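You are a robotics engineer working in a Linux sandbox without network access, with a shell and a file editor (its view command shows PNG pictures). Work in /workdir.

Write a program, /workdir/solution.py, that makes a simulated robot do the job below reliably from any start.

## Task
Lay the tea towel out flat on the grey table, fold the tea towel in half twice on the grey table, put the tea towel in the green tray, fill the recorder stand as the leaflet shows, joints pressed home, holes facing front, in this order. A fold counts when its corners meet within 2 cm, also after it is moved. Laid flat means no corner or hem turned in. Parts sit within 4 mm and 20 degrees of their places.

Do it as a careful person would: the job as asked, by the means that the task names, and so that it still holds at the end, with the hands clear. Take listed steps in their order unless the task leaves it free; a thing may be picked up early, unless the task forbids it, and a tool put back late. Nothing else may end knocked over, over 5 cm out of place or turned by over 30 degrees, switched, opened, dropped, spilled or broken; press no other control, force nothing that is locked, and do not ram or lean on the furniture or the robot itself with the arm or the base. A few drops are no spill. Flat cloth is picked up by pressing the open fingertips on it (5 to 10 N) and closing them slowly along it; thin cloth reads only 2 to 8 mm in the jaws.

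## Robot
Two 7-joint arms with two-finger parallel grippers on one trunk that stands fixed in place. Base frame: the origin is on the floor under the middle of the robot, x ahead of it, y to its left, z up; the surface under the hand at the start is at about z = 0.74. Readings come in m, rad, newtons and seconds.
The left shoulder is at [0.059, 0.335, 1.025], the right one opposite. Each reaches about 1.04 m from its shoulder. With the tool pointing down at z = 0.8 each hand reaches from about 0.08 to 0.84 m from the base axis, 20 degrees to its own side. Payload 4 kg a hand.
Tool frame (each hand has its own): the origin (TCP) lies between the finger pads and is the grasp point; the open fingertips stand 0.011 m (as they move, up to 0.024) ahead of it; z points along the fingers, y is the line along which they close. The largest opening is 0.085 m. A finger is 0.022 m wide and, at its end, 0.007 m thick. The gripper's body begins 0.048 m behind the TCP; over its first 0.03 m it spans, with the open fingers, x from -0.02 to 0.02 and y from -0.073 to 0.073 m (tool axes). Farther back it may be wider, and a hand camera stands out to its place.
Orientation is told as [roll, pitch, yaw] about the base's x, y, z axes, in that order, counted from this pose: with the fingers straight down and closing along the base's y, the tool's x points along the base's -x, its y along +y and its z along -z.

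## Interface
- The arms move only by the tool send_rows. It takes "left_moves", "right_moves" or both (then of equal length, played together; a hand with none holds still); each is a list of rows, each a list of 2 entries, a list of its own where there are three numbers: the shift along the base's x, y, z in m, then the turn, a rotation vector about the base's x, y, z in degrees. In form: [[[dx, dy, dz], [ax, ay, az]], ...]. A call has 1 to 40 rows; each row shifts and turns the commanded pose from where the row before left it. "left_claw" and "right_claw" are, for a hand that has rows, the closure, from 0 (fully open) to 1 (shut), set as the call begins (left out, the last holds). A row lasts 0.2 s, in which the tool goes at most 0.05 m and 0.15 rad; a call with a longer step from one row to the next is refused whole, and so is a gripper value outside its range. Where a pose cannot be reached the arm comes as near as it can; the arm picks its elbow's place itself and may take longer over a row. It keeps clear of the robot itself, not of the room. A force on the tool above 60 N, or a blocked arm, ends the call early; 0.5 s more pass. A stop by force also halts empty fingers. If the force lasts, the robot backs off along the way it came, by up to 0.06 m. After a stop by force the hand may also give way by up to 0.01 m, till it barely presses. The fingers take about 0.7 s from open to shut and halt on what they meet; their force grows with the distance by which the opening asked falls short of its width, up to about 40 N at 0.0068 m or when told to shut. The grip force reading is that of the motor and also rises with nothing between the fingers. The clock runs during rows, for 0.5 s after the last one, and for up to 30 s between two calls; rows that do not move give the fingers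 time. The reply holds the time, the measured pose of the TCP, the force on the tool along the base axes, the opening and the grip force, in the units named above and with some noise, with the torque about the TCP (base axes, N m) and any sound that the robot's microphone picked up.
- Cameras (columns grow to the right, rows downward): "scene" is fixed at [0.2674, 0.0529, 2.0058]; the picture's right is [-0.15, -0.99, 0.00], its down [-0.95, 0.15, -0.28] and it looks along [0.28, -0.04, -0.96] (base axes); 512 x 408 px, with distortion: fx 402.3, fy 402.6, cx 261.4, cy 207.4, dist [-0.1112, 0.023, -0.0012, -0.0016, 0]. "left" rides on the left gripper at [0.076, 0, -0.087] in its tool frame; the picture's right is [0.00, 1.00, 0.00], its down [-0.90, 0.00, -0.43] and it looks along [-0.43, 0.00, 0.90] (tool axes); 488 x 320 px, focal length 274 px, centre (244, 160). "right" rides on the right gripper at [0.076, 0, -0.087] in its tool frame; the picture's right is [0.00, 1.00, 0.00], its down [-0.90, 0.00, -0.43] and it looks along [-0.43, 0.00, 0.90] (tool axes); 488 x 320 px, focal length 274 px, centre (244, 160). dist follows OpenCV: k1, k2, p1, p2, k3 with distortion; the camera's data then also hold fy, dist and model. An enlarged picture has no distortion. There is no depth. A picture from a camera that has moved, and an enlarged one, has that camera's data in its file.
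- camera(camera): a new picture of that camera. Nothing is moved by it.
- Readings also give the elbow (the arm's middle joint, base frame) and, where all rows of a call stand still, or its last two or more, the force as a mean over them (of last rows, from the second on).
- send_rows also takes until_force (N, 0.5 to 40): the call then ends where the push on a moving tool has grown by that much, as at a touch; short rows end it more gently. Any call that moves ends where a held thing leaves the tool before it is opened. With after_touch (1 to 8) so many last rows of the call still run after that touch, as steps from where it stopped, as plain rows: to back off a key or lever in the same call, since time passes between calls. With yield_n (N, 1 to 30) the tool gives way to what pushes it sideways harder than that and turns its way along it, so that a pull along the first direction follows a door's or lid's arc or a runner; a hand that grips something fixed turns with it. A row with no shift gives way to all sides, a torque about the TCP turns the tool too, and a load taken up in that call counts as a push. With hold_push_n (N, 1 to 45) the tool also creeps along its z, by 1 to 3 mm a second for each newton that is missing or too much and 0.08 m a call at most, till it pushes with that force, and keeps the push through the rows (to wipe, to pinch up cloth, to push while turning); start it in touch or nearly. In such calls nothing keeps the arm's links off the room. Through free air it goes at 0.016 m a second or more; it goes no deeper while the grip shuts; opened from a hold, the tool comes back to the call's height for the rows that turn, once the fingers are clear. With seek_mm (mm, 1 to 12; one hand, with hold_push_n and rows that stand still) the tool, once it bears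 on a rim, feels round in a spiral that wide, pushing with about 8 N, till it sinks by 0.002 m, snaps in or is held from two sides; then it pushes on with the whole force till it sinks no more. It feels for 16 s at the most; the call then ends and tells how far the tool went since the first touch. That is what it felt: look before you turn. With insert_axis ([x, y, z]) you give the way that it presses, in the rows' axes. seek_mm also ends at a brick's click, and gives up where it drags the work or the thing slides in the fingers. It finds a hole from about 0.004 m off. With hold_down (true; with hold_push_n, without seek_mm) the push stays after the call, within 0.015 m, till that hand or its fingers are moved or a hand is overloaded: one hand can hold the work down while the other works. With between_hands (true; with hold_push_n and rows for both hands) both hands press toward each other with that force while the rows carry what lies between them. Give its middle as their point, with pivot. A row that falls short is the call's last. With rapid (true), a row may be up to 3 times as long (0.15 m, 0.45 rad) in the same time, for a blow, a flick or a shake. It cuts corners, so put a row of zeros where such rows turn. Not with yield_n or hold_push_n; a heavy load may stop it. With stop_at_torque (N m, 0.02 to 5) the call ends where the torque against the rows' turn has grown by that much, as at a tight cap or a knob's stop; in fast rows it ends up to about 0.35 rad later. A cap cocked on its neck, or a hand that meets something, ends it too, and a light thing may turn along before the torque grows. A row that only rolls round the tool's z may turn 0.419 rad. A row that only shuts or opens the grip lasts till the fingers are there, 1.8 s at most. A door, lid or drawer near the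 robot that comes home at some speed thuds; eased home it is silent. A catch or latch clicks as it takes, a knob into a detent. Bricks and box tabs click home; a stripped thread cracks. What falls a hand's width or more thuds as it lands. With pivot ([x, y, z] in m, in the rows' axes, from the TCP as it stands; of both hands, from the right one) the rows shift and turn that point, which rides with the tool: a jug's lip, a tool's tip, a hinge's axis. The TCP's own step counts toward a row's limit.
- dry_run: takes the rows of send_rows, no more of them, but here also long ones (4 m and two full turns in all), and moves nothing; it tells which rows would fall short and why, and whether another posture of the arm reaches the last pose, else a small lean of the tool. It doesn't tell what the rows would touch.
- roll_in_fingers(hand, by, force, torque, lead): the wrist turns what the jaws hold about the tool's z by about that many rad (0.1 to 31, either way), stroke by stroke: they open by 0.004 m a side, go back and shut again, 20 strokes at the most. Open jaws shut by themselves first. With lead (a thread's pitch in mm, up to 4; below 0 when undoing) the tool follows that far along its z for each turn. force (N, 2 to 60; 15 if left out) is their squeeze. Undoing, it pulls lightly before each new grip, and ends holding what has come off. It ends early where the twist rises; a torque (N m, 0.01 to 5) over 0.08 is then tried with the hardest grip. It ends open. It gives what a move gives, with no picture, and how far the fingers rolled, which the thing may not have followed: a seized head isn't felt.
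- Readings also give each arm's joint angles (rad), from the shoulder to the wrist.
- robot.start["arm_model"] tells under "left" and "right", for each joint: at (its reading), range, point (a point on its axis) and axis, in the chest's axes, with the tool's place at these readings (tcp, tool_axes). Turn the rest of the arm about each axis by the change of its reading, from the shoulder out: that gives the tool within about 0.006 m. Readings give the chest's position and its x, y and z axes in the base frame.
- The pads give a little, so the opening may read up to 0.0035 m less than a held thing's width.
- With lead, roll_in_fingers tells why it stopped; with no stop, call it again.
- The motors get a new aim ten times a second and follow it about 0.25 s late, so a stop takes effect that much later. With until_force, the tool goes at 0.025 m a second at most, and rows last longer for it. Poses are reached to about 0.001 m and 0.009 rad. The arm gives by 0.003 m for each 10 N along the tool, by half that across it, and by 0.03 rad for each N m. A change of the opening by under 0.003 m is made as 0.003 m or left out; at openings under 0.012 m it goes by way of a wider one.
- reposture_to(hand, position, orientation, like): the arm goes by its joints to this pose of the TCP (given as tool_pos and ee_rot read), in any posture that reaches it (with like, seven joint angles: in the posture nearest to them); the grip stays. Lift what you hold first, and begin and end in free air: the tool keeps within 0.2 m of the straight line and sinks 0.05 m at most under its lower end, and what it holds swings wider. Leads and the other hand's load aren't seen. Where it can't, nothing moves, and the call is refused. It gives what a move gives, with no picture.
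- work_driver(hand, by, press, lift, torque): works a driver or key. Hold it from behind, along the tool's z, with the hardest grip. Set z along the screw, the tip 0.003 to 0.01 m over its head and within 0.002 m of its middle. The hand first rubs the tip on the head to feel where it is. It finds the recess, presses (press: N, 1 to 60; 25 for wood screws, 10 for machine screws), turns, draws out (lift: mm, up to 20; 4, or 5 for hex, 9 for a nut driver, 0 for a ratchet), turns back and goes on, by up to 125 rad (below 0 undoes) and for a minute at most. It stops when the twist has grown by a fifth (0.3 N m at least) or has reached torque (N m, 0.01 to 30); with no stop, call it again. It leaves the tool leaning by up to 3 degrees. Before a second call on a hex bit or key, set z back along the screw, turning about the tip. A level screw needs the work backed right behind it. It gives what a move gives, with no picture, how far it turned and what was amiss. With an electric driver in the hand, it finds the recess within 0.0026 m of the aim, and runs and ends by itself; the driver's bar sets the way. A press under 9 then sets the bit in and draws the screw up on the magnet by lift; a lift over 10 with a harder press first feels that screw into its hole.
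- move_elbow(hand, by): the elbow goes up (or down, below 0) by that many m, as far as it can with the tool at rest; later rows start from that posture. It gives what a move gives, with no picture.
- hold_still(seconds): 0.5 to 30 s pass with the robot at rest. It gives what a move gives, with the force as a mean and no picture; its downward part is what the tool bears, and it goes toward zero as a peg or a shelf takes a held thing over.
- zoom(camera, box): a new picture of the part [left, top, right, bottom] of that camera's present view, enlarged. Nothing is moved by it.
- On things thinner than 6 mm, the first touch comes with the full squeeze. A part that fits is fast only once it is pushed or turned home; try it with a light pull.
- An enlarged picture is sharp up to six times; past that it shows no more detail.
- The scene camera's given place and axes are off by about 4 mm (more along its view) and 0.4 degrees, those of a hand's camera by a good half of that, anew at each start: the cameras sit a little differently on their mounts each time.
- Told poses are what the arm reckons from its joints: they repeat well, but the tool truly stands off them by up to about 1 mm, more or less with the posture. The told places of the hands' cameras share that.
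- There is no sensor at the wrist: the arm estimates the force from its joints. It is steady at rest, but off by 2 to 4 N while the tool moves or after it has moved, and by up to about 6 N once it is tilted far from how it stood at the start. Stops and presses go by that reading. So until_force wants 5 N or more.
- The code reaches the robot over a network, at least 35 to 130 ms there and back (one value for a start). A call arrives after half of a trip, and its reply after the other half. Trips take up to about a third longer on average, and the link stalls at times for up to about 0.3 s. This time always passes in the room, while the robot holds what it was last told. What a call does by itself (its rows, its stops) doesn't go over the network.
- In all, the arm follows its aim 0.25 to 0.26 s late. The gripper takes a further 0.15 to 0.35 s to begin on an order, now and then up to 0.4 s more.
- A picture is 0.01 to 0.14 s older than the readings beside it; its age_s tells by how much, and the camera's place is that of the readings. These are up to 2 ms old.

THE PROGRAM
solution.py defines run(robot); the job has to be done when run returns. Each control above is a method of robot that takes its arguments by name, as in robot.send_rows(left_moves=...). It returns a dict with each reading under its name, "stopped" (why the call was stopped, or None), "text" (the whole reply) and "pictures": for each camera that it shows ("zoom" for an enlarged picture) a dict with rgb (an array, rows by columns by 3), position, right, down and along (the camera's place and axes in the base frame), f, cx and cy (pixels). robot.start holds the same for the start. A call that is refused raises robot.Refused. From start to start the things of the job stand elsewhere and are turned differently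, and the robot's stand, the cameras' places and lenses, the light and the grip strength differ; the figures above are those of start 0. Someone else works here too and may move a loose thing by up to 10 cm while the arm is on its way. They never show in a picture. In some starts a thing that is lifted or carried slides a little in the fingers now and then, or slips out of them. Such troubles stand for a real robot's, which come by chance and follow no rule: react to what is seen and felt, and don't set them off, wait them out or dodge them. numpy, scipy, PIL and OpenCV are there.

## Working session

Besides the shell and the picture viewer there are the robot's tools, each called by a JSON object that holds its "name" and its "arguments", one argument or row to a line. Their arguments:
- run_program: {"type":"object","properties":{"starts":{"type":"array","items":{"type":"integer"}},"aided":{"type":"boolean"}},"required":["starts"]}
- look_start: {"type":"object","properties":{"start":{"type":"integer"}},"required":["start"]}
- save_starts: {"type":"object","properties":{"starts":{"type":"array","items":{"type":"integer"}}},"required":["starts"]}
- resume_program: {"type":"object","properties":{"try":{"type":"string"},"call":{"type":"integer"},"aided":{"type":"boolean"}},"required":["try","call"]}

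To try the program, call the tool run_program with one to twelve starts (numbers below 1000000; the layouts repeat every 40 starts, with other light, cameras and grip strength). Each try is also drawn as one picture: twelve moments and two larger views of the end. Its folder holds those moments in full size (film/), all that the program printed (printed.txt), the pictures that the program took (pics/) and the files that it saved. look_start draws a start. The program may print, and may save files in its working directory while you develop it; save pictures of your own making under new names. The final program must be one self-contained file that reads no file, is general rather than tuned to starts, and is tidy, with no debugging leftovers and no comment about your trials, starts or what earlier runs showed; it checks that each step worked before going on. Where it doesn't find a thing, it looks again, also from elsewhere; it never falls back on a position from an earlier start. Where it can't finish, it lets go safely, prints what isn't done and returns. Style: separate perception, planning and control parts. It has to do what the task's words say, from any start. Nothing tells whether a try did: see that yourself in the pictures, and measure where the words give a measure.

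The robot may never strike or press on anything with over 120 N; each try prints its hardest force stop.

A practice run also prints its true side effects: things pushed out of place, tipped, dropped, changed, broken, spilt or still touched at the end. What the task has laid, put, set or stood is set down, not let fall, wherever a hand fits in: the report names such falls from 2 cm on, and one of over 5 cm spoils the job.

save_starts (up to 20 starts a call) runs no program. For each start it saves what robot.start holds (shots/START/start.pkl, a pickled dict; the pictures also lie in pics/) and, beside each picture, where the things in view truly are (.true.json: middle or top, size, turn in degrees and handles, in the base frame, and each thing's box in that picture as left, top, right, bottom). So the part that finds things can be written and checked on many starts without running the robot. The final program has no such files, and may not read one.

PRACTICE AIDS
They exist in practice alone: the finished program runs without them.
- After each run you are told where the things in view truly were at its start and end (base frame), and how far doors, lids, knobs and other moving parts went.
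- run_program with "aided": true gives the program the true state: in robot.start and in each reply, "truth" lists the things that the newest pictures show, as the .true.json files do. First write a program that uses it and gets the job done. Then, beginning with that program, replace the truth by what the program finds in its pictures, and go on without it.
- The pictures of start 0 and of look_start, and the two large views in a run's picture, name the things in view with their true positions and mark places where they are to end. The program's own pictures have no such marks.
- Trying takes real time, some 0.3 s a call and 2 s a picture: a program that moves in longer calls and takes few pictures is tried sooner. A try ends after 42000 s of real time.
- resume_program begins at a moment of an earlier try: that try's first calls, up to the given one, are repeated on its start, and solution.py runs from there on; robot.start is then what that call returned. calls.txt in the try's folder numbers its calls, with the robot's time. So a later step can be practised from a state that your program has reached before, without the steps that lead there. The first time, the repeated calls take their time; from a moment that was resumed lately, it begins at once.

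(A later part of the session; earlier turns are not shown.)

```bash
cd /workdir && cat src/20_scene.py src/30_towel.py src/50_reach.py
```

```text
def ramp(values, low, high):
    return np.clip((values - low) / (high - low), 0, 1)


def likeness(name, tone):
    """How much each pixel, from 0 to 1, has the named colour."""
    r, b, light = np.moveaxis(tone, -1, 0)
    tint = np.hypot(r, b)
    return {
        'yellow': lambda: ramp(-b - r, 0.15, 0.45) * ramp(r, -0.05, 0.05),
        'green': lambda: ramp(-r, 0.08, 0.3) * ramp(-b, 0.0, 0.1),
        'red': lambda: ramp(r, 0.25, 0.7) * ramp(r + 1.3 * b, -0.05, 0.2),
        'blue': lambda: ramp(b - r, 0.05, 0.5) * ramp(b, 0.05, 0.15),
        'orange': lambda: ramp(r, 0.3, 0.42) * ramp(-r - 1.3 * b, -0.12, 0.0),
        'cream': lambda: ramp(0.35 * np.maximum(light - 0.1, 0) - b, 0.1, 0.16) * ramp(b, -0.39, -0.28)
        * ramp(r, 0.25, 0.17) * ramp(r, -0.05, -0.01) * ramp(light - 2 * b, -0.35, -0.05),
        'wood': lambda: ramp(r, 0.1, 0.2) * ramp(r, 0.42, 0.35) * ramp(-b, 0.15, 0.25) * ramp(-b - r, 0.35, 0.25),
        'black': lambda: ramp(light, -0.3, -0.55) * ramp(tint, 0.2, 0.1),
        'table': lambda: ramp(np.abs(light + 0.07), 0.4, 0.25) * ramp(tint, 0.1, 0.05),
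        'bright': lambda: ramp(light - 1.5 * b, 0.1, 0.25) * ramp(tint, 0.3, 0.2),
    }[name]()


def mosaic(pictures, grid, name, z, unseen=0.0, merge=np.mean):
    """A colour's map in the level plane at z, merged over the pictures that show each place."""
    layers = [p.sample(p.like(name), at_height(grid.points, z)) for p in pictures]
    stack = np.ma.array([values for values, _ in layers], mask=[~seen for _, seen in layers])
    return np.ma.filled(merge(stack, axis=0), unseen).astype(np.float32)


def scores(grid, maps, pattern, reach, angle):
    """How well a pattern, turned by angle, fits the maps at each cell.

    pattern(x, y) gives one array of weights for each map.
    """
    patch = Grid(Frame(np.zeros(2), grid.frame.angle), [2 * reach // grid.step // 2 * 2 * grid.step + grid.step] * 2,
                 grid.step)
    weights = pattern(*np.moveaxis(Frame(np.zeros(2), angle).local(patch.points), -1, 0))
    return sum(cv2.filter2D(m, -1, w.astype(np.float32), borderType=cv2.BORDER_CONSTANT)
               for m, w in zip(maps, weights))


def best_fit(grid, maps, pattern, reach, angles):
    """The frame in which a pattern fits the maps best, and its score."""
    best = (-np.inf, None)
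    for angle in angles:
        score = scores(grid, maps, pattern, reach, angle)
        cell = np.unravel_index(np.argmax(score), score.shape)
        if score[cell] > best[0]:
            best = (float(score[cell]), Frame(grid.world(cell), float(angle)))
    return best[1], best[0]


def polished(frame, score, shift, turn):
    """The nearby frame with the highest score."""
    moved = lambda v: Frame(frame.origin + v[:2] * shift, frame.angle + v[2] * turn)
    found = optimize.minimize(lambda v: -score(moved(v)), np.zeros(3), method='Nelder-Mead',
                              options=dict(initial_simplex=np.vstack([np.zeros(3), np.eye(3)]), xatol=0.01, fatol=1e-4))
    return moved(found.x), -found.fun


def share(zone):
    return zone / max(zone.sum(), 1)


def box_distance(x, y, size):
    return np.maximum(np.abs(x) - size[0] / 2, np.abs(y) - size[1] / 2)


def rim_points(size, grow, count=24):
    corners = Frame(np.zeros(2), 0).corners(np.asarray(size) + 2 * grow)
    along = np.linspace(0.1, 0.9, count)[:, None]
    return np.concatenate([a + along * (b - a) for a, b in zip(corners, np.roll(corners, -1, 0))])


def find_table(pictures):
    """The grey table's frame, from its front edge and its seam with the white table."""
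    best = (0, None)
    for angle in np.arange(-12, 12.1, 0.5):
        grid = Grid(Frame(np.array([0.5, 0.0]), angle), (0.7, 1.7), 0.004)
        grey, known = mosaic(pictures, grid, 'table', TABLE_Z), mosaic(pictures, grid, 'table', TABLE_Z, 1.0)
        front = (grey[3:] * (1 - known[:-3])).mean(1)
        front[grid.points[3:, grid.shape[1] // 2, 0] > 0.6] = 0
        row = int(round(ndimage.center_of_mass(np.maximum(front - 0.8 * front.max(), 0))[0] + 1.5))
        left = (grey[row:, :-3] * (1 - known[row:, 3:])).mean(0)
        left[:grid.shape[1] * 2 // 3] = 0
        if front.max() + left.max() > best[0]:
            corner = grid.world([row, np.argmax(left) + 1.5])
            best = (front.max() + left.max(), Frame(Frame(corner, angle).world(TABLE_SIZE * [0.5, -0.5]), angle))
    return best[1] if best[0] > 0.6 else None


def table_grid(table, step):
    return Grid(table, TABLE_SIZE + 0.2, step)


def find_tray(pictures, table):
    """The tray's frame, x along its long side and away from the robot."""
    grid = table_grid(table, 0.004)
    green = mosaic(pictures, grid, 'green', TRAY_RIM_Z, merge=np.min)
    band = lambda d: [share((d < 0) & (d > -0.02)) - share((d > 0) & (d < 0.02))]
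    frame, score = best_fit(grid, [green], lambda x, y: band(box_distance(x, y, TRAY_SIZE)), 0.21, range(-90, 90, 3))
    if score < 0.45:
        return None
    grid = Grid(frame, TRAY_SIZE + 0.06, 0.001)
    green = ndimage.gaussian_filter(mosaic(pictures, grid, 'green', TRAY_RIM_Z, merge=np.min), 2)
    inner, outer = rim_points(TRAY_SIZE, -0.003), rim_points(TRAY_SIZE, 0.003)
    return polished(frame, lambda f: (grid.read(green, f.world(inner)) - grid.read(green, f.world(outer))).mean(),
                    0.003, 1)[0]


LEAFLET_SIZE = np.array([0.2, 0.42])
LEAFLET_HEIGHT = 0.27


def find_leaflet(pictures, table):
    """The frame of the leaflet at the back of the table, from the bright card's lower edge and left end."""
    grid = Grid(Frame(table.world([TABLE_SIZE[0] / 5, 0]), table.angle), TABLE_SIZE * [0.55, 0.97], 0.004)
    bright = mosaic(pictures, grid, 'bright', TABLE_Z)
    grey = mosaic(pictures, grid, 'table', TABLE_Z, merge=np.max) * (1 - bright)

    def pattern(x, y):
        card = (y < 0) & (y > -0.3) & (x > 0) & (x < 0.02)
        end = (y < 0) & (y > -0.03) & (x > 0) & (x < 0.03)
        before = (y < 0) & (y > -0.3) & (x < 0) & (x > -0.02)
        beside = (y > 0) & (y < 0.03) & (x > 0) & (x < 0.03)
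        return [share(card) - share(before) + share(end) - share(beside), share(before) + share(beside)]

    corner, score = best_fit(grid, [bright, grey], pattern, 0.31, table.angle + np.arange(-16, 17, 2))
    log('leaflet score', score)  # DBG
    return Frame(corner.world(LEAFLET_SIZE * [0.5, -0.5]), corner.angle) if score > 1.8 else None


STAND_SIZE = np.array([0.27, 0.07])
STAND_TOP_Z = TABLE_Z + 0.016
DISC_RADIUS = 0.022
SEAT_X = {'cream': -0.105, 'red': -0.03, 'blue': 0.045, 'orange': 0.115}
COLOURS = ('blue', 'red', 'cream')


def find_stand(pictures, table):
    """The stand's rough frame, x from the cream disc to the rod's socket."""
    grid = table_grid(table, 0.003)
    maps = [mosaic(pictures, grid, name, STAND_TOP_Z) for name in (*COLOURS, 'black')]

    def pattern(x, y):
        apart = [np.hypot(x - SEAT_X[colour], y) for colour in COLOURS]
        edge = box_distance(x, y, STAND_SIZE)
        plate = share((edge < 0) & (np.min(apart, 0) > DISC_RADIUS)) - share((edge > 0) & (edge < 0.015))
        return [share((d < DISC_RADIUS) & (d > 0.012)) / 3 for d in apart] + [plate]

    frame, score = best_fit(grid, maps, pattern, 0.16, range(-180, 180, 3))
    log('stand score', score)  # DBG
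    return frame if score > 0.8 else None



BOARD_SIZE = np.array([0.31, 0.115])
BOARD_TOP_Z = TABLE_Z + 0.01


def find_board(pictures, table):
    """The drying board's frame, x along its long side."""
    grid = table_grid(table, 0.003)
    wood = mosaic(pictures, grid, 'wood', BOARD_TOP_Z, merge=np.max)
    grey = mosaic(pictures, grid, 'table', BOARD_TOP_Z, merge=np.max)

    def pattern(x, y):
        edge = box_distance(x, y, BOARD_SIZE)
        rim, around = share((edge < 0) & (edge > -0.015)), share((edge > 0) & (edge < 0.015))
        return [rim - around, around - rim]

    frame, score = best_fit(grid, [wood, grey], pattern, 0.19, np.arange(-90, 90, 1.5))
    log('board score', score)  # DBG
    return frame if score > 0.6 else None

TOWEL_SIZE = np.array([0.40, 0.30])
STRIPE_FROM_HEM = 0.03
STRIPE_WIDTH = 0.009
CLOTH_Z = TABLE_Z + 0.002


@dataclass(eq=False)
class Corner:
    """A corner of the towel. `hand` is the one that holds it when the towel hangs by its short hem."""
    tip: np.ndarray
    inward: float
    hand: str
    sharp: float
    free: float

    @property
    def long_hem(self):
        return self.inward - 45 * SIDE[self.hand]


class Towel:
    """The towel as pictures from above show it."""

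    def __init__(self, pictures, centre, z=CLOTH_Z, step=0.001):
        self.grid = Grid(Frame(np.asarray(centre, float), 0), (0.64, 0.64), step)
        self.yellow = mosaic(pictures, self.grid, 'yellow', z)
        cloth = cv2.morphologyEx((self.yellow > 0.5).astype(np.uint8), cv2.MORPH_OPEN, self.grid.disc(0.003))
        joined = cv2.morphologyEx(cloth, cv2.MORPH_CLOSE, self.grid.disc(0.03))
        labels, count = ndimage.label(joined)
        sizes = ndimage.sum(joined, labels, range(count + 1))
        self.mask = ndimage.binary_fill_holes((labels == np.argmax(sizes)) & (joined > 0))
        self.area = self.mask.sum() * step ** 2
        if self.area > 0.005:
            self.yellow *= cv2.dilate(self.mask.astype(np.uint8), self.grid.disc(0.007))
            line = max(cv2.findContours(self.mask.astype(np.uint8), cv2.RETR_EXTERNAL, cv2.CHAIN_APPROX_NONE)[0], key=len)
            self.outline = self.grid.world(line[:, 0, ::-1])
            self.centre = self.grid.world(ndimage.center_of_mass(self.mask))

    def corner_match(self, tip, long_hem, hand, reach):
        """How like a flat corner with its first stripe the cloth looks, up to `reach` from the tip; 1 at best."""
        steps = np.arange(-0.011, reach, 0.002)
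        along, across = np.meshgrid(steps, steps, indexing='ij')
        inside = (along > 0) & (across > 0)
        off_stripe = np.abs(across - STRIPE_FROM_HEM) - STRIPE_WIDTH / 2
        points = tip + along[..., None] * heading(long_hem) + across[..., None] * heading(long_hem + 90 * SIDE[hand])
        yellow = self.grid.read(self.yellow, points)
        near_tip = along + across < 0.024
        faults = [1 - yellow[inside & (off_stripe > 0.001)].mean(), 1 - yellow[inside & near_tip].mean(),
                  yellow[inside & (off_stripe < -0.001)].mean(), yellow[across < 0].mean(), yellow[along < 0].mean()]
        return 1 - float(np.dot(faults, [1, 0.5, 0.5, 1, 1]))

    def corners(self):
        """The towel's own corners that lie on its outline, the best first."""
        line, span = self.outline, int(0.016 / self.grid.step)
        back, ahead = unit(np.roll(line, span, 0) - line), unit(np.roll(line, -span, 0) - line)
        pointed = ndimage.gaussian_filter1d((back * ahead).sum(1), 2, mode='wrap')
        peaks = (pointed == ndimage.maximum_filter1d(pointed, span, mode='wrap')) & (pointed > -0.72)
        found = []
        for i in np.flatnonzero(peaks):
            inward = bearing(back[i] + ahead[i])
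            if self.grid.read(self.mask, line[i:i + 1] + 0.008 * heading(inward))[0] < 0.5:
                continue
            options = []
            for hand in HANDS:
                match = lambda f, reach=0.04: self.corner_match(f.origin, f.angle - 45 * SIDE[hand], hand, reach)
                frame, sharp = max((polished(Frame(line[i], inward + turn), match, 0.003, 6) for turn in (-12, 12)),
                                   key=lambda result: result[1])
                options.append(Corner(frame.origin, frame.angle, hand, sharp, match(frame, 0.062)))
            found.append(max(options, key=lambda corner: corner.sharp))
        found.sort(key=lambda corner: -corner.sharp)
        return [c for i, c in enumerate(found)
                if c.sharp > 0.45 and all(length(c.tip - other.tip) > 0.02 for other in found[:i])]



# ============================================================================
# Planning
# ============================================================================

SHOULDER = {'left': np.array([0.06, 0.335, 1.025]), 'right': np.array([0.06, -0.335, 1.025])}
UPPER_ARM, FOREARM, WRIST_TO_TCP = 0.421, 0.314, 0.31
WIDEST = 0.0853
CAMERA_IN_TOOL = np.array([0.076, 0.0, -0.087])
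CAMERA_TILT = 25.5
DOWN_AXES = np.diag([-1.0, 1.0, -1.0])


def lean_matrix(lean):
    return turned([lean[1], -lean[0], 0], 1)


class Pose:
    """A tool pose: turned by `yaw` about the vertical, then tipped so that the fingers point toward `lean`.

    The length of `lean` is the angle from straight down. At yaw 180 the camera is on the far side.
    """

    def __init__(self, p, yaw=180.0, lean=(0, 0)):
        self.p, self.yaw, self.lean = np.array(p, float), float(yaw), np.array(lean, float)
        self.axes = lean_matrix(self.lean) @ turned(UP, self.yaw) @ DOWN_AXES

    @staticmethod
    def of(p, axes, near_yaw=180.0):
        lean = unit(axes[:2, 2]) * np.degrees(np.arccos(np.clip(-axes[2, 2], -1, 1)))
        upright = lean_matrix(lean).T @ axes @ DOWN_AXES
        return Pose(p, near_yaw + wrap(bearing(upright[:, 0]) - near_yaw), lean)

    def shifted(self, by):
        return Pose(self.p + (at_height(by, 0.0) if len(by) == 2 else by), self.yaw, self.lean)

    def at_z(self, z):
        return Pose(at_height(self.p, z), self.yaw, self.lean)

    def backed(self, by):
        return self.shifted(-by * self.axes[:, 2])

    def toward(self, other, t):
        return Pose(self.p + t * (other.p - self.p), self.yaw + t * (other.yaw - self.yaw),
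                    self.lean + t * (other.lean - self.lean))

    def turn_to(self, other):
        return abs(other.yaw - self.yaw) + length(other.lean - self.lean)

    def world(self, points):
        return self.p + np.asarray(points) @ self.axes.T

    def local(self, points):
        return (np.asarray(points) - self.p) @ self.axes

    def __repr__(s): return f'<{np.round(s.p, 4).tolist()} y{s.yaw:.0f} l{length(s.lean):.0f}@{bearing(s.lean):.0f}>'  # DBG


def middle_yaw(hand, pose):
    """The yaw at which the last wrist joint is in the middle of its range."""
    return 180 + bearing(pose.backed(WRIST_TO_TCP).p - SHOULDER[hand])


def in_reach(hand, pose, twist=158):
    """Whether the arm gets to the pose elbow up, with room in its joints.

    The wrist has to stay bent downward: where it straightens, the elbow swings out sideways.
    """
    wrist = pose.p - WRIST_TO_TCP * pose.axes[:, 2] - SHOULDER[hand]
    span = length(wrist)
    if not 0.31 < span < 0.71 or wrist[0] < 0.08 or abs(pose.yaw - 180 - bearing(wrist)) > twist:
        return False
    along = wrist / span
    foot = (UPPER_ARM ** 2 - FOREARM ** 2 + span ** 2) / (2 * span)
    forearm = unit((span - foot) * along - np.sqrt(UPPER_ARM ** 2 - foot ** 2) * unit(UP - along[2] * along))
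    outward = at_height(unit(wrist[:2]), 0.0)
    under = forearm[2] * outward - (forearm @ outward) * UP
    return forearm @ pose.axes[:, 2] > np.cos(np.radians(108)) and under @ pose.axes[:, 2] > 0.2


def eased(hand, pose, way=None, most=50):
    """The pose, leaned no more than the arm needs: along `way`, else along the line from the shoulder."""
    way = unit((pose.p - SHOULDER[hand])[:2]) if way is None else way
    options = (Pose(pose.p, pose.yaw, pose.lean + way * lean) for lean in sorted(range(-most, most + 1, 2), key=abs))
    return next((option for option in options if in_reach(hand, option, twist=np.inf)), None)


def unwound(hand, pose):
    """The same pose with its yaw inside the last joint's range."""
    middle = middle_yaw(hand, pose)
    return Pose(pose.p, middle + wrap(pose.yaw - middle), pose.lean)


def eye(target, yaw, tilt, distance):
    """The pose whose camera looks at the target along `yaw`, `tilt` away from straight down."""
    pose = Pose(np.zeros(3), yaw, heading(yaw) * (tilt - CAMERA_TILT))
    sight = lean_matrix(heading(yaw) * tilt) @ -UP
    return pose.shifted(np.asarray(target) - sight * distance - pose.world(CAMERA_IN_TOOL))


def hand_balls(opening):
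    """Balls (x, y, z, radius in the tool frame) that fill the fingers, the gripper, the camera and the wrist."""
    inner = opening / 2
    tip = np.sqrt(0.0571 ** 2 - (inner - 0.0051) ** 2) - 0.032
    links = [((inner + 0.0035, tip - 0.0035), (inner + 0.008, tip - 0.04), 0.011, 0.004),
             ((inner + 0.008, tip - 0.04), (inner + 0.0255, tip - 0.051), 0.0135, 0.007),
             ((inner + 0.0255, tip - 0.051), (0.062, -0.08), 0.0135, 0.007),
             ((inner + 0.008, tip - 0.046), (0.0132, -0.077), 0.0195, 0.007)]
    balls = [(x, side * y, z, radius) for start, end, half_width, radius in links for y, z in np.linspace(start, end, 5)
             for x in np.linspace(radius - half_width, half_width - radius, 3) for side in (1, -1)]
    balls += [(0, y, -0.1, 0.034) for y in (-0.012, 0.012)] + [(0, 0, z, 0.046) for z in np.arange(-0.33, -0.12, 0.025)]
    balls += [(x, y, -0.102, 0.02) for x in (-0.038, 0.055, 0.08) for y in (-0.012, 0.012)]
    return np.array(balls)


def placed(balls, pose):
    return np.column_stack([pose.world(balls[:, :3]), balls[:, 3]])


@dataclass(eq=False)
class Block:
    """An upright box to keep clear of."""
    frame: Frame
    size: np.ndarray
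    top: float

    def distance(self, points):
        return outside(*(np.abs(self.frame.local(points)) - np.asarray(self.size) / 2).T, points[:, 2] - self.top)


class Tent(Block):
    """A folded card that stands on its two long edges."""

    def distance(self, points):
        x, y = np.abs(self.frame.local(points)).T
        slope = unit([self.top - TABLE_Z, self.size[0] / 2])
        return outside(x * slope[0] + (points[:, 2] - self.top) * slope[1] - 0.01, y - self.size[1] / 2 - 0.01,
                       points[:, 2] - self.top)


def clearance(balls, obstacles):
    return min((float((thing.distance(balls[:, :3]) - balls[:, 3]).min()) for thing in obstacles), default=1.0)


def room_blocks(table):
    """The walls behind and to the right of the table, and the robot's own stand."""
    return [Block(Frame(table.world([TABLE_SIZE[0] / 2 + 0.5, 0]), table.angle), (1, 4), 3),
            Block(Frame(table.world([0, -TABLE_SIZE[1] / 2 - 0.5]), table.angle), (4, 1), 3),
            Block(Frame(np.zeros(2), 0), (0.44, 0.94), 0.81)]


class Chain:
    """An arm's joints, for foreseeing where its elbow goes."""

    def __init__(self, model, chest):
        self.zero, self.axes = np.array(model['at']), np.array(model['axis'], float)
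        self.points = np.vstack([model['point'], model['tcp']]) + chest

    def joints(self, angles):
        points, axes = self.points.copy(), self.axes.copy()
        for i, angle in enumerate(np.degrees(angles - self.zero)):
            turn = turned(axes[i], angle)
            points[i + 1:] = points[i] + (points[i + 1:] - points[i]) @ turn.T
            axes[i + 1:] = axes[i + 1:] @ turn.T
        return points, axes

    def safe_rows(self, angles, rows, walls):
        """How many of the rows can run before the elbow has swung too far aside or toward a wall."""
        angles = np.array(angles, float)
        for count, (shift, turn) in enumerate(rows):
            for _ in range(2):
                points, axes = self.joints(angles)
                jacobian = np.vstack([np.cross(axes, points[7] - points[:7]).T, axes.T])
                angles += np.linalg.pinv(jacobian, 0.01) @ np.r_[shift, np.radians(turn)] / 2
            shoulder, elbow, wrist = self.joints(angles)[0][[1, 3, 5]]
            aside = unit(np.cross(UP, wrist - shoulder))
            swing = (elbow - shoulder) @ aside
            room, best = (clearance(np.array([[*place, 0]]), walls) for place in (elbow, elbow - swing * aside))
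            if abs(swing) > 0.16 or room < min(0.11, best - 0.02):
                return count
        return len(rows)


def way_clearance(poses, balls, obstacles):
    """The least clearance along straight legs between poses."""
    steps = [a.toward(b, t) for a, b in zip(poses, poses[1:])
             for t in np.linspace(0, 1, int(length(b.p - a.p) / 0.012 + a.turn_to(b) / 8) + 2)]
    return clearance(np.concatenate([placed(balls, pose) for pose in steps]), obstacles)


def route(hand, start, goal, balls, obstacles):
    """Poses that lead up, across and down to the goal, no higher than need be; None if there is no way."""
    def climb(pose, z):
        return [eased(hand, pose.at_z(level)) for level in np.linspace(pose.p[2], z, int((z - pose.p[2]) / 0.09) + 2)[1:]]

    for z in np.arange(max(start.p[2], goal.p[2]), 1.35, 0.025):
        up, down = climb(start, z), climb(goal, z)
        if None in up + down:
            return None
        across = [eased(hand, up[-1].toward(down[-1], t)) for t in (0.25, 0.5, 0.75)]
        if None not in across and way_clearance([up[-1], *across, down[-1]], balls, obstacles) > 0.022:
            return [*up, *across, *down[::-1], goal]
    return None


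def viewpoint(hand, target, yaw, tilt, distance, obstacles, screens=()):
    """A clear, reachable camera pose near the one asked for, with no screen before the target; None if there is none."""
    changes = sorted(itertools.product(range(-40, 41, 10), range(-30, 21, 5), range(0, 21, 4)),
                     key=lambda c: abs(c[0]) + 2 * abs(c[1]) + 2 * c[2])
    balls = hand_balls(WIDEST)
    for more_yaw, more_tilt, farther in changes:
        pose = unwound(hand, eye(target, yaw + more_yaw, tilt + more_tilt, distance + farther / 100))
        sight = np.column_stack([np.linspace(target, pose.world(CAMERA_IN_TOOL), 30)[2:], np.full(28, 0.012)])
        if in_reach(hand, pose) and clearance(placed(balls, pose), obstacles) > 0.03 and clearance(sight, screens) > 0:
            return pose
    return None
```

```bash
cd /workdir && cat src/55_scene.py src/65_grasps.py src/70_arms.py src/75_survey.py
```

```text
SEAT_Z = {'rod': STAND_TOP_Z, 'foot': STAND_TOP_Z, 'middle': STAND_TOP_Z + 0.046, 'head': STAND_TOP_Z + 0.202}
LEAFLET_ORDER = [('rod', 'orange')] + [(kind, colour) for kind in ('foot', 'middle', 'head') for colour in COLOURS]


@dataclass(eq=False)
class Scene:
    """What is known of the things on the table."""
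    table: Frame
    tray: Frame
    leaflet: Frame
    stand: Frame
    board: Frame
    loose: dict = field(default_factory=dict)
    fitted: list = field(default_factory=list)
    heap: Block = None

    def seat(self, kind, colour):
        """The part as it sits in the stand."""
        return Part(kind, colour, at_height(self.stand.world([SEAT_X[colour], 0]), SEAT_Z[kind]),
                    front=None if kind == 'rod' else at_height(-heading(self.stand.angle), 0.0))

    def support(self, place):
        """The height of the table, or of the board or stand that lies on it there."""
        for frame, size, top in ((self.board, BOARD_SIZE, BOARD_TOP_Z), (self.stand, STAND_SIZE, STAND_TOP_Z)):
            if box_distance(*frame.local(place), size) < 0:
                return top
        return TABLE_Z

    def parts(self, but=None):
        known = {**self.loose, **{key: self.seat(*key) for key in self.fitted}}
        return [part for key, part in known.items() if key != but]

    def search(self, pictures, key, grid):
        """Looks for a loose part in the pictures, away from the things that could be taken for it."""
        places = grid.points.reshape(-1, 2)
        allowed = (box_distance(*self.leaflet.local(places).T, LEAFLET_SIZE) > -0.02) \
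            & (box_distance(*self.table.local(places).T, TABLE_SIZE) < 0)
        for other in self.parts(key) + stand_discs(self.stand):
            if other.colour == key[1]:
                allowed &= other.distance(at_height(places, other.middle[2])) > 0.008
        return find_part(pictures, *key, grid, allowed.reshape(grid.shape), self.support)

    def obstacles(self, but=None):
        """All that a hand has to keep clear of, save the table top and the thing named."""
        things = room_blocks(self.table) + self.parts(but) + [
            Tent(self.leaflet, LEAFLET_SIZE, TABLE_Z + LEAFLET_HEIGHT), Block(self.stand, STAND_SIZE, STAND_TOP_Z),
            Block(self.board, BOARD_SIZE, BOARD_TOP_Z if self.loose or self.fitted else BOARD_TOP_Z + 0.21)]
        things += [Part('peg', 'black', at_height(self.stand.world([x, 0]), STAND_TOP_Z + 0.006)) for x in SEAT_X.values()]
        things += [Part('peg', 'wood', at_height(self.board.world([x, y]), BOARD_TOP_Z))
                   for x in np.arange(-2, 3) * 0.064 for y in (-0.034, 0.034)]
        things += [Block(self.tray, TRAY_SIZE, TRAY_RIM_Z)] if but != 'tray' else []
        return things + ([self.heap] if self.heap and but != 'towel' else [])


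GRIP_HEIGHT = {'rod': 0.195, 'foot': 0.052, 'middle': 0.137, 'head': 0.098}
LYING_GRIP_HEIGHT = {'rod': 0.192, 'foot': 0.05, 'middle': 0.11, 'head': 0.062}
FIT_DEPTH = {'rod': 0.024, 'foot': 0.034, 'middle': 0.016, 'head': 0.016}
TIP_AHEAD = 0.024
LEAST_ROOM, AMPLE_ROOM = 0.002, 0.014


@dataclass(eq=False)
class Transfer:
    """The hand's poses for taking a part and for setting it on its target."""
    take: Pose
    put: Pose
    opening: float
    target: Part
    room: float


def carried(part, start, end):
    """Where a held part is once the hand has gone from one pose to another."""
    return part.moved(end.p - start.p, end.axes @ start.axes.T, start.p)


def bringing(pose, part, target, near_yaw=180.0):
    """The pose in which a hand that holds the part in `pose` has it on the target."""
    if part.front is None or target.front is None:
        turn = Rotation.align_vectors([target.axis], [part.axis])[0].as_matrix()
    else:
        turn = target.axes @ part.axes.T
    return Pose.of(target.base + turn @ (pose.p - part.base), turn @ pose.axes, near_yaw)


def loaded_balls(pose, part):
    """The hand's balls with those of the part that it holds."""
    heights = np.linspace(0.005, part.length - 0.005, 14)
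    return np.vstack([hand_balls(0.03), np.column_stack([pose.local(part.at(heights)), part.radius(heights)])])


def grasp_poses(part):
    """Poses whose jaws close across the part, each with its angle from the part's axis."""
    if part.upright:
        yaws, leans, height = range(0, 360, 10), (0, -6, 6, -12, 12, -20, 20, -30, 30, -42, 42), GRIP_HEIGHT[part.kind]
    else:
        part = replace(part, front=None)
        yaws, leans, height = (-20, -10, 0, 10, 20, 160, 170, 180, 190, 200), range(-90, 91, 10), LYING_GRIP_HEIGHT[part.kind]
    for yaw, lean in itertools.product(yaws, leans):
        axes = part.axes @ Pose(np.zeros(3), yaw, heading(yaw) * lean).axes
        depth = 0.019
        if not part.upright:
            corner = 0.011 * abs(axes[2, 0]) + (part.radius(height) + 0.015) * abs(axes[2, 1])
            depth = (PROFILES[part.kind][1].max() - 0.002 - corner) / max(-axes[2, 2], 1e-6)
        if depth > 0.001 and axes[2, 2] < -0.6:
            yield unwound('right', Pose.of(part.at(height), axes).backed(TIP_AHEAD - min(depth, 0.019))), abs(lean)


def hover_pose(transfer):
    """Above the target and a little aside, so that the camera sees both it and the part in the hand."""
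    put = transfer.put
    return put.shifted(UP * (FIT_DEPTH[transfer.target.kind] + 0.04)).shifted(-0.022 * unit(put.axes[:2, 0]))


def jaw_opening(part):
    return 2 * PROFILES[part.kind][1].max() + 0.014


def things_about(scene, part):
    return [thing for thing in scene.obstacles(but=(part.kind, part.colour)) if thing.distance(part.top[None])[0] < 0.25]


def room_at(poses, balls, things):
    """The hand's clearance in the poses, as far as more of it matters; below zero if they are out of reach."""
    if not (in_reach('right', poses[0]) and in_reach('right', poses[-1])):
        return -1.0
    return min(clearance(np.concatenate([placed(balls, pose) for pose in poses]), things), AMPLE_ROOM)


def plan_putting(scene, part, take, targets):
    """The best way to set a part, held in the pose `take`, on one of the targets; None if there is none."""
    options, balls = [], hand_balls(jaw_opening(part))
    for target in targets:
        first, things = bringing(take, part, target), things_about(scene, target)
        for spin in range(0, 360, 20) if part.front is None or target.front is None else (0,):
            turn = turned(UP, spin)
            put = unwound('right', Pose.of(target.base + turn @ (first.p - target.base), turn @ first.axes))
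            transfer = Transfer(take, put, jaw_opening(part), target, 0.0)
            transfer.room = room_at([put.shifted(-0.005 * UP), put.shifted(0.02 * UP), hover_pose(transfer)], balls, things)
            if transfer.room > LEAST_ROOM:
                options.append(transfer)
    return max(options, key=lambda option: option.room - 0.00001 * option.put.turn_to(take), default=None)


def plan_transfer(scene, part, targets, yaw_now):
    """The roomiest and most upright way to bring the part onto one of the targets; None if there is none."""
    balls, things, takes = hand_balls(jaw_opening(part)), things_about(scene, part), []
    for take, lean in grasp_poses(part):
        room = room_at([take.shifted(UP * rise) for rise in (0, 0.025, 0.05, 0.075)], balls, things)
        if room > LEAST_ROOM and clearance(placed(balls, take), [part]) > LEAST_ROOM:
            takes.append((room, 0.0002 * lean + 0.00001 * abs(take.yaw - yaw_now), take))
    best_mark, best = -np.inf, None
    for room, cost, take in sorted(takes, key=lambda option: option[1] - option[0]):
        if room - cost <= best_mark + 0.001:
            break
        transfer = plan_putting(scene, part, take, targets)
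        if transfer and min(room, transfer.room) - cost > best_mark:
            best_mark, best = min(room, transfer.room) - cost, replace(transfer, room=min(room, transfer.room))
    return best


def free_spots(scene, part):
    """The part stood on open places of the table, where it can be taken anew."""
    places = Grid(scene.table, TABLE_SIZE - 0.16, 0.04).points.reshape(-1, 2)
    places = places[np.abs(np.linalg.norm(places - SHOULDER['right'][:2], axis=1) - 0.5) < 0.12]
    room = np.min([thing.distance(at_height(places, TABLE_Z + 0.01)) for thing in scene.obstacles((part.kind, part.colour))], 0)
    order = np.argsort(0.2 * np.linalg.norm(places - SHOULDER['right'][:2], axis=1) - np.minimum(room, 0.11))
    return [Part(part.kind, part.colour, at_height(places[i], TABLE_Z)) for i in order[:3] if room[i] > 0.04]


# ============================================================================
# Control
# ============================================================================

STILL = [[0, 0, 0], [0, 0, 0]]


class Arms:
    """Moves the hands through poses and takes their pictures."""

    def __init__(self, robot):
        self.robot, self.now = robot, robot.start
        self.mount = {hand: np.zeros(6) for hand in HANDS}
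        self.grey = {hand: None for hand in HANDS}
        self.samples = {hand: [] for hand in HANDS}
        self.chains = {hand: Chain(robot.start['arm_model'][hand], robot.start['chest position']) for hand in HANDS}
        self.walls = room_blocks(Frame(np.array([1.0, 0.12]), 0))
        self.calls = 0  # DBG

    def pose(self, hand):
        axes = Rotation.from_euler('xyz', self.now[hand + '_ee_rot']).as_matrix() @ DOWN_AXES
        pose = Pose.of(self.now[hand + '_tool_pos'], axes)
        roll = np.degrees(self.now[hand + '_joint angles'][6])
        return Pose.of(pose.p, axes, middle_yaw(hand, pose) - SIDE[hand] * roll)

    def gap(self, hand):
        return self.now[hand + '_finger_gap']

    def force(self, hand):
        return np.array(self.now[hand + '_ft_force'])

    def rows(self, legs, step):
        """Rows that take the hands together through legs, each a dict of poses by hand."""
        at = {hand: self.pose(hand) for hand in legs[0]}
        rows = {hand: [] for hand in at}
        for leg in legs:
            count = int(max(max(length(leg[h].p - at[h].p) / step, at[h].turn_to(leg[h]) / 8) for h in at)) + 1
            for hand in at:
                way = [at[hand].toward(leg[hand], t) for t in np.linspace(0, 1, count + 1)]
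                rows[hand] += [[(b.p - a.p).tolist(), Rotation.from_matrix(b.axes @ a.axes.T).as_rotvec(degrees=True).tolist()]
                               for a, b in zip(way, way[1:])]
            at = leg
        return rows

    def send(self, rows, opening=None, **options):
        for first in range(0, len(next(iter(rows.values()))), 40):
            moves = {hand + '_moves': own[first:first + 40] for hand, own in rows.items()}
            claws = {hand + '_claw': float(np.clip(1 - opening / WIDEST, 0, 1)) for hand in rows if opening is not None}
            self.now = self.robot.send_rows(**moves, **claws, **options)
            self.calls += 1  # DBG
            log(f"   #{self.calls} t{self.now['time_s']:.0f}", *[f"{h[0]}{self.pose(h)} F{self.now[h + '_ft_force']} g{self.gap(h)} e{np.round(self.now[h + '_elbow'], 2).tolist()}" for h in rows], *options.values(), self.now.get('heard', ''), (self.now['stopped'] or '').split(':')[-1][:50], *[l for l in self.now['text'].splitlines() if 'leant' in l or 'first touch' in l])  # DBG
            if self.now['stopped']:
                break
        return self.now['stopped']

    def move(self, *legs, step=0.045, rest=0, **options):
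        """Moves through the legs; returns why the move was stopped, if it was."""
        return self.send({hand: rows + [STILL] * rest for hand, rows in self.rows(legs, step).items()}, **options)

    def arrived(self, leg, within=0.006):
        return all(length(self.pose(hand).p - pose.p) < within and self.pose(hand).turn_to(pose) < 600 * within
                   for hand, pose in leg.items())

    def go(self, *legs, step=0.045, **options):
        """A move through free air that has to arrive; an elbow that swings aside is raised on the way."""
        rows, raised = self.rows(legs, step), False
        while any(rows.values()):
            safe = {hand: self.chains[hand].safe_rows(self.now[hand + '_joint angles'], own, self.walls)
                    for hand, own in rows.items()}
            hand = min(safe, key=safe.get)
            count = max(safe[hand], raised)
            if count and self.send({hand: own[:count] for hand, own in rows.items()}, **options):
                raise Trouble(self.now['stopped'])
            rows = {hand: own[count:] for hand, own in rows.items()}
            if rows[hand]:
                self.raise_elbow(hand)
                raised = True
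        if not self.arrived(legs[-1]):
            if not self.arrived(legs[-1], 0.03) or self.move(legs[-1], step=step) or not self.arrived(legs[-1]):
                log('SHORT', legs[-1], self.now['text'][-200:])  # DBG
                raise Trouble('a hand did not get where it was sent')

    def raise_elbow(self, hand):
        with contextlib.suppress(self.robot.Refused):
            self.now = self.robot.move_elbow(hand=hand, by=0.2)
        self.calls += 1; log('   elbow', hand, self.now[hand + '_elbow'])  # DBG

    def stay(self, hands, rows=1, **options):
        return self.send({hand: [STILL] * rows for hand in hands}, **options)

    def tune(self, hand, pictures):
        """Learns from these pictures and earlier ones how a camera sits and how it shows grey."""
        self.samples[hand] = self.samples[hand][:5] + pictures
        self.mount[hand] = mount_error(self.samples[hand])
        self.grey[hand] = table_grey(self.samples[hand][:5])

    def tuned(self, hand, data):
        return Picture(data, self.mount[hand], self.grey[hand])

    def picture(self, hand):
        reply = self.robot.camera(camera=hand)
        self.keep(hand, reply)  # DBG
        return self.tuned(hand, reply['pictures'][hand])

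    def close_up(self, hand, target, size):
        """An enlarged picture that shows at least `size` about the target."""
        seen = (self.pose(hand).local(target) - CAMERA_IN_TOOL) @ turned([0, -1, 0], CAMERA_TILT)
        half = PICTURE_SIZE / 2 * np.clip(FOCAL * size / seen[2] / PICTURE_SIZE[1], 1 / 6, 1)
        middle = np.clip(PICTURE_SIZE / 2 + FOCAL * np.array([seen[1], -seen[0]]) / seen[2], half, PICTURE_SIZE - half)
        reply = self.robot.zoom(camera=hand, box=[round(value) for value in (*(middle - half), *(middle + half))])
        self.keep(hand, reply)  # DBG
        return self.tuned(hand, reply['pictures']['zoom'])

    def keep(self, hand, reply):  # DBG
        self.calls += 1; self.truth = {t['name']: t for t in reply.get('truth') or []}  # DBG
        KEEP.append(dict(next(iter(reply['pictures'].values())), hand=hand, call=self.calls, truth=self.truth, mount=self.mount.get(hand), grey=self.grey.get(hand), poses={h: (self.pose(h).p, self.pose(h).yaw, self.pose(h).lean, self.gap(h)) for h in HANDS}))  # DBG


SURVEY_VIEWS = [((0.6, 0.33), 80, 20, 0.48), ((0.6, 0.1), 280, 25, 0.5), ((0.68, 0.28), 180, 0, 0.5),
                ((0.45, 0.28), 180, 0, 0.5)]
SECOND_VIEWS = [((0.62, 0.4), 180, 0, 0.58), ((0.7, 0.16), 180, -8, 0.56), ((0.42, 0.2), 180, 0, 0.58)]
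REST = {hand: Pose([0.4, 0.3 * SIDE[hand], 1.13], 180, (10, 0)) for hand in HANDS}


def look_round(arms, views):
    """Pictures by both hands; each view is given for the left hand, and the right one mirrors it."""
    pictures = {hand: [] for hand in HANDS}
    for (x, y), yaw, tilt, distance in views:
        arms.go({hand: eye([x, y * SIDE[hand], TABLE_Z], 180 + (yaw - 180) * SIDE[hand], tilt, distance) for hand in HANDS})
        for hand in HANDS:
            pictures[hand].append(arms.picture(hand))
    return pictures


def survey(arms):
    """Tunes the hand cameras and finds the table and the large things on it."""
    arms.raise_elbow('right')
    arms.go({hand: arms.pose(hand).at_z(1.1) for hand in HANDS}, opening=WIDEST)
    pictures = []
    for hand, own in look_round(arms, SURVEY_VIEWS).items():
        arms.tune(hand, own + [Picture(arms.robot.start['pictures'][hand])])
        pictures += [arms.tuned(hand, picture.data) for picture in own]
    for again in (True, False):
        table = find_table(pictures)
        things = [table and find(pictures, table) for find in (find_tray, find_leaflet, find_stand, find_board)]
        log('survey', table, things)  # DBG
        if None not in things:
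            arms.walls = room_blocks(table)
            return Scene(table, *things), pictures
        if again:
            pictures = sum(look_round(arms, SECOND_VIEWS).values(), [])
    raise Trouble('the table, tray, leaflet, stand or board was not found')


class Worker:
    """What the two jobs share: getting a hand about the table and looking at things."""

    def __init__(self, arms, scene):
        self.arms, self.scene = arms, scene

    def travel(self, hand, goal, balls=None, but=None, **options):
        balls = hand_balls(WIDEST) if balls is None else balls
        way = route(hand, self.arms.pose(hand), goal, balls, self.scene.obstacles(but))
        if way is None:
            raise Trouble('there is no clear way for the hand')
        self.arms.go(*({hand: pose} for pose in way), **options)

    def look(self, hand, target, yaw, tilt, distance, size=None, screens=()):
        """A picture of the target by an empty hand, enlarged to a thing's size if that is given."""
        pose = viewpoint(hand, target, yaw, tilt, distance, self.scene.obstacles(), screens)
        if pose is None:
            return None
        self.travel(hand, pose, opening=WIDEST)
        return self.arms.picture(hand) if size is None else self.arms.close_up(hand, target, size)
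```

```bash
cd /workdir && cat src/90_recorder.py; cat dev/x1.py dev/build.py dev/ed.py dev/lg.sh dev/pk.py
```

```text
PECKS = [np.zeros(2)] + [reach * heading(angle) for reach, count in ((0.0016, 6), (0.0032, 10))
                         for angle in np.arange(count) * 360 / count]
BELOW = {'middle': 'foot', 'head': 'middle'}


class RecorderJob(Worker):
    """Fills the stand with the right hand, in the leaflet's order."""

    def __init__(self, arms, scene):
        super().__init__(arms, scene)
        self.hold = None

    @property
    def pose(self):
        return self.arms.pose('right')

    @property
    def held(self):
        part, pose = self.hold
        return carried(part, pose, self.pose)

    def run(self):
        """Returns what is left undone."""
        self.survey_board()
        undone = {}
        for key in LEAFLET_ORDER:
            try:
                if (BELOW.get(key[0]), key[1]) in undone:
                    raise Trouble('the joint below it is missing')
                self.fit(key)
            except Trouble as trouble:
                undone[key] = f'the {key[1]} {key[0]} is not in the stand ({trouble})'
        return list(undone.values())

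    def views_round(self, place, distance):
        pictures = (self.look('right', at_height(place, TABLE_Z + 0.06), yaw, 30, distance) for yaw in (325, 250, 110, 35))
        return [picture for picture in pictures if picture]

    def survey_board(self):
        """Finds the board anew, and all loose parts on and about it."""
        pictures = self.views_round(self.scene.board.origin, 0.38)
        self.arms.tune('right', pictures)
        pictures = [self.arms.tuned('right', picture.data) for picture in pictures]
        self.scene.board = find_board(pictures, self.scene.table) or self.scene.board
        self.scene.loose = {}
        for key in sorted(LEAFLET_ORDER, key=lambda key: -PROFILES[key[0]][0, -1]):
            if key not in self.scene.fitted:
                self.note(key, self.scene.search(pictures, key, Grid(self.scene.board, (0.56, 0.44), 0.003)))

    def note(self, key, part):
        self.scene.loose.pop(key, None)
        if part:
            self.scene.loose[key] = part

    def seek(self, key):
        """Looks for a part that is not where it was last seen: about the board, then all over the table."""
        self.survey_board()
        for place in (self.scene.stand.origin, self.scene.table.world([-0.08, 0.12])):
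            if key not in self.scene.loose:
                self.note(key, self.scene.search(self.views_round(place, 0.42), key, Grid(Frame(place, 0), (0.6, 0.7), 0.003)))
        if key not in self.scene.loose:
            raise Trouble('it was not found')

    def find_stand_again(self):
        for yaw, distance in ((40, 0.42), (300, 0.5)):
            picture = self.look('right', at_height(self.scene.stand.origin, STAND_TOP_Z), yaw, 20, distance)
            stand = picture and find_stand([picture], self.scene.table)
            if stand:
                self.scene.stand = refitted_stand([picture], stand)[0]
                return
        raise Trouble('the stand was not found')

    def fit(self, key):
        """Brings one part onto its seat, by way of a new grip if it lies or faces the wrong way."""
        for attempt in range(7):
            try:
                log('FIT', key, attempt)  # DBG
                part = self.inspect(key)
                direct = (part.front is not None or part.kind == 'rod') and (part.upright or part.kind == 'rod') \
                    and plan_transfer(self.scene, part, [self.scene.seat(*key)], self.pose.yaw)
                transfer = direct or plan_transfer(self.scene, part, free_spots(self.scene, part), self.pose.yaw)
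                log('plan', bool(direct), transfer)  # DBG
                if not transfer:
                    raise Trouble('there is no room to take it')
                self.take(part, transfer)
                if direct:
                    return self.seat(transfer)
                self.stand_up(transfer)
            except Trouble as trouble:
                log('TROUBLE', trouble)  # DBG
                last = trouble
                self.recover(key)
            else:
                last = Trouble('its holes were not seen')
        raise last

    def recover(self, key):
        """Sets down what the hand still holds, and checks where the stand is."""
        self.arms.move({'right': eased('right', self.pose.shifted(0.07 * UP))})
        if self.hold and self.arms.gap('right') > 0.004:
            transfer = plan_putting(self.scene, self.held, self.pose, free_spots(self.scene, self.held))
            if transfer is None:
                raise Trouble('there is no room to set it down')
            self.stand_up(transfer)
        elif self.hold:
            self.note(key, None)
        self.hold = None
        self.find_stand_again()

    def inspect(self, key):
        """Looks closely at a loose part, from one side after another till its holes show."""
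        if key not in self.scene.loose:
            self.seek(key)
        part, pictures = self.scene.loose[key], []
        first = self.scene.board.angle if part.front is None else bearing(-part.front)
        yaws = [first + turn for turn in (0, 120, 240, 180, 60, 300)]
        while yaws:
            picture = self.look('right', part.at(0.55 * part.length), yaws.pop(0), 40, 0.2 + part.length / 2,
                                part.length + 0.02, self.scene.parts(key))
            if picture is None:
                continue
            pictures.append(picture)
            part = refitted(pictures, part, 0.002, 0.0002, 0.1 if part.upright and part.kind != 'rod' else 1)
            log('inspect', part, agreement([picture], [part]), self.true(key))  # DBG
            if agreement(pictures, [part]) < 0.25:
                self.note(key, None)
                raise Trouble('it is not where it was seen')
            if part.kind == 'rod' or not part.upright:
                break
            front = hole_direction(picture, part)
            if front is not None:
                settled = part.front is not None or abs(wrap(bearing(front) - bearing(picture.position - part.base))) < 50
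                part, yaws = replace(part, front=front), [] if settled else [bearing(-front)]
        self.note(key, part)
        return part

    def take(self, part, transfer):
        """Checks from just above that the part is still there, grips it and lifts it off its peg."""
        key = part.kind, part.colour
        self.travel('right', transfer.take.shifted(0.075 * UP), hand_balls(transfer.opening), key, opening=transfer.opening)
        picture = self.arms.close_up('right', part.middle, 0.12)
        log('hover', agreement([picture], [refitted([picture], part, 0.001, 0.0002, 0.1)]), refitted([picture], part, 0.001, 0.0002, 0.1), self.true(key))  # DBG
        if agreement([picture], [refitted([picture], part, 0.001, 0.0002, 0.1)]) < 0.2:
            self.note(key, None)
            raise Trouble('it has been moved')
        if self.arms.move({'right': transfer.take}, step=0.015) or not self.arms.arrived({'right': transfer.take}):
            raise Trouble('the fingers met something')
        self.arms.stay(['right'], opening=0)
        axis = unit(part.axis - (part.axis @ self.pose.axes[:, 1]) * self.pose.axes[:, 1])
        grip = part.at((self.pose.p - part.base) @ part.axis)
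        centred = part.moved(-self.pose.local(grip)[1] * self.pose.axes[:, 1],
                             Rotation.align_vectors([axis], [part.axis])[0].as_matrix(), grip)
        self.hold = centred, self.pose
        self.check_hold()
        self.arms.go({'right': self.pose.shifted(0.045 * UP)}, step=0.012)
        self.check_hold()

    def check_hold(self):
        if self.arms.gap('right') < 0.004:
            raise Trouble('it is not in the fingers')

    def carry(self, transfer):
        """Brings the part above its target and sees how it sits in the fingers; returns the pictures."""
        self.travel('right', hover_pose(transfer), loaded_balls(self.pose, self.held), (self.held.kind, self.held.colour))
        self.check_hold()
        pictures = [self.arms.picture('right'), self.arms.close_up('right', self.held.base, 0.09)]
        part, fit = refitted_in_hand(pictures, self.held, self.pose.p, self.pose.axes)
        log('in hand', self.pose.local(part.base) - self.pose.local(self.held.base), fit, part, self.true((part.kind, part.colour)))  # DBG
        if fit < 0.2:
            raise Trouble('it has slid in the fingers')
        self.hold = part, self.pose
        return pictures

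    def poise(self, target, above):
        """Holds the part in line with the target, a little above it."""
        goal = target.moved(above * UP)
        pose = bringing(self.pose, self.held, goal, self.pose.yaw)
        self.arms.go({'right': pose.shifted(0.004 * UP)}, {'right': pose}, step=0.015)
        for _ in range(3):
            miss = (goal.base - self.held.base)[:2]
            if length(miss) > 0.0005:
                self.arms.move({'right': self.pose.shifted(miss)})

    def push_down(self, by, force, step=0.003):
        """Lowers the hand by so much at most; returns whether it met that force."""
        return bool(self.arms.move({'right': self.pose.shifted(-by * UP)}, step=step, until_force=force))

    def release(self, opening):
        self.arms.stay(['right'], opening=opening)
        self.hold = None
        self.arms.go({'right': self.pose.shifted(0.04 * UP)}, {'right': eased('right', self.pose.shifted(0.07 * UP))}, step=0.02)

    def stand_up(self, transfer):
        """Stands the held part on the table."""
        self.carry(transfer)
        target = replace(transfer.target, front=None)
        self.poise(target, 0.006)
        self.push_down(0.02, 6, 0.002)
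        self.note((target.kind, target.colour), replace(target, base=at_height(self.held.base, TABLE_Z), front=self.held.front))
        self.release(transfer.opening)

    def aim(self, pictures, key):
        """The part's seat as the pictures show it: on the stand itself, or on the joint below."""
        stand, fit = refitted_stand(pictures, self.scene.stand)
        log('stand', stand, fit, self.arms.truth.get('recorder stand', {}).get('centre'))  # DBG
        if fit < 0.2:
            raise Trouble('the stand has been moved')
        if key[0] not in BELOW:
            self.scene.stand = stand
            return self.scene.seat(*key)
        below = refitted(pictures, replace(self.scene, stand=stand).seat(BELOW[key[0]], key[1]), 0.002, 0.0001, 0.5)
        log('below', below, agreement(pictures, [below]), self.true((BELOW[key[0]], key[1])))  # DBG
        return replace(self.scene.seat(*key), base=at_height(below.top, SEAT_Z[key[0]]))

    def seat(self, transfer):
        """Sets the held part on its seat, presses it home and checks that it is there."""
        kind, colour = key = self.held.kind, self.held.colour
        seat = self.aim(self.carry(transfer), key)
        short = lambda: self.held.base[2] - seat.base[2]
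        for peck in PECKS:
            self.poise(seat.moved(at_height(peck, 0.0)), FIT_DEPTH[kind] + 0.004)
            self.push_down(short() + 0.005, 6 if kind == 'rod' else 16)
            self.check_hold()
            log('short', short())  # DBG
            if short() < FIT_DEPTH[kind] - (0.008 if kind == 'rod' else 0.003):
                break
        else:
            raise Trouble('it did not go in')
        if kind != 'rod':
            self.push_down(short() + 0.02, 40, 0.002)
            log('short', short())  # DBG
        self.release(transfer.opening)
        picture = self.arms.close_up('right', seat.middle, 0.12)
        found = refitted([picture], seat, 0.001, 0.003, 5 if kind == 'rod' else 0.5)
        log('seated', found, found.base[2] - seat.base[2], agreement([picture], [found]), self.true(key))  # DBG
        self.note(key, None)
        self.scene.fitted.append(key)

    def true(self, key):  # DBG
        t = self.arms.truth.get('cleaning rod' if key[0] == 'rod' else f'{key[1]} {key[0]} joint')  # DBG
        return t and ('T', t['centre'], t['tilt'], wrap(t['yaw'] - 90))  # DBG


def run(robot):
    try:
        arms=Arms(robot); scene,pics=survey(arms)
        tw=Towel(pics,scene.table.world([-.05,0]),.755,.002); (c,sz,an)=cv2.minAreaRect(tw.outline.astype('f4')); scene.heap=Block(Frame(np.array(c),an),np.array(sz)-.02,.78)
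        log(RecorderJob(arms,scene).run())
    except Exception:
        import traceback; log(traceback.format_exc())
    finally: pickle.dump(KEEP,open('views.pkl','wb'))
import glob,sys
t=''.join(open(f).read() for f in sorted(glob.glob('/workdir/src/*.py')))
open('/workdir/dev/sol.py','w').write(t)
if 'final' in sys.argv: t=''.join(l for l in t.splitlines(True) if not l.rstrip().endswith('# DBG'))
if 'final' in sys.argv or 'dev' in sys.argv:
    if 'dev' in sys.argv and len(sys.argv)>2: t+=open(sys.argv[2]).read()
    open('/workdir/solution.py','w').write(t.rstrip()+'\n')
def sub(f,a,b,n=1):
    import glob
    f=glob.glob('/workdir/src/'+f+'*')[0]; t=open(f).read(); assert t.count(a)>=1 and (n==0 or t.count(a)==n),(f,t.count(a),a[:60]); open(f,'w').write(t.replace(a,b))
def between(f,a,b,new):
    import glob
    f=glob.glob('/workdir/src/'+f+'*')[0]; t=open(f).read(); i=t.index(a); j=t.index(b,i+1) if b else len(t); open(f,'w').write(t[:i]+new+t[j:])
#!/bin/bash
# compact recorder log
grep -v '^   find\|^   elbow\|^   holes' runs/$1/log.txt | awk '/^   #/{ if ($0 ~ /force|snap|leant|block|thud|left the/) print; next} {print}' | sed -e 's/Transfer(take=//; s/opening=.*room=/ /; s/Frame(origin=array(//g; s/angle=np.float64//g; s/\([0-9]\.[0-9]\{4\}\)[0-9]*/\1/g; s/ e\[[^]]*\]//; s/the force on the tool.*/F/; s/0\././g; s/, / /g' | cut -c1-${2:-190}
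import pickle,sys,cv2,numpy as np
def mont(ims,cols,out='a',sc=1,labels=None):
    ims=[np.ascontiguousarray(i) for i in ims]
    if sc!=1: ims=[cv2.resize(i,None,fx=sc,fy=sc,interpolation=cv2.INTER_AREA if sc<1 else cv2.INTER_CUBIC) for i in ims]
    H=max(i.shape[0] for i in ims);W=max(i.shape[1] for i in ims); rows=(len(ims)+cols-1)//cols
    M=np.zeros((rows*H,min(cols,len(ims))*W,3),np.uint8)
    for k,i in enumerate(ims):
        i=i.copy()
        if labels is not None: cv2.putText(i,str(labels[k]),(3,14),0,0.5,(255,255,0),1)
        M[k//cols*H:k//cols*H+i.shape[0],k%cols*W:k%cols*W+i.shape[1]]=i
    cv2.imwrite(f'/workdir/view/{out}.png',M[:,:,::-1]); print(M.shape)
def views(run): return pickle.load(open(f'/workdir/runs/{run}/views.pkl','rb'))
```

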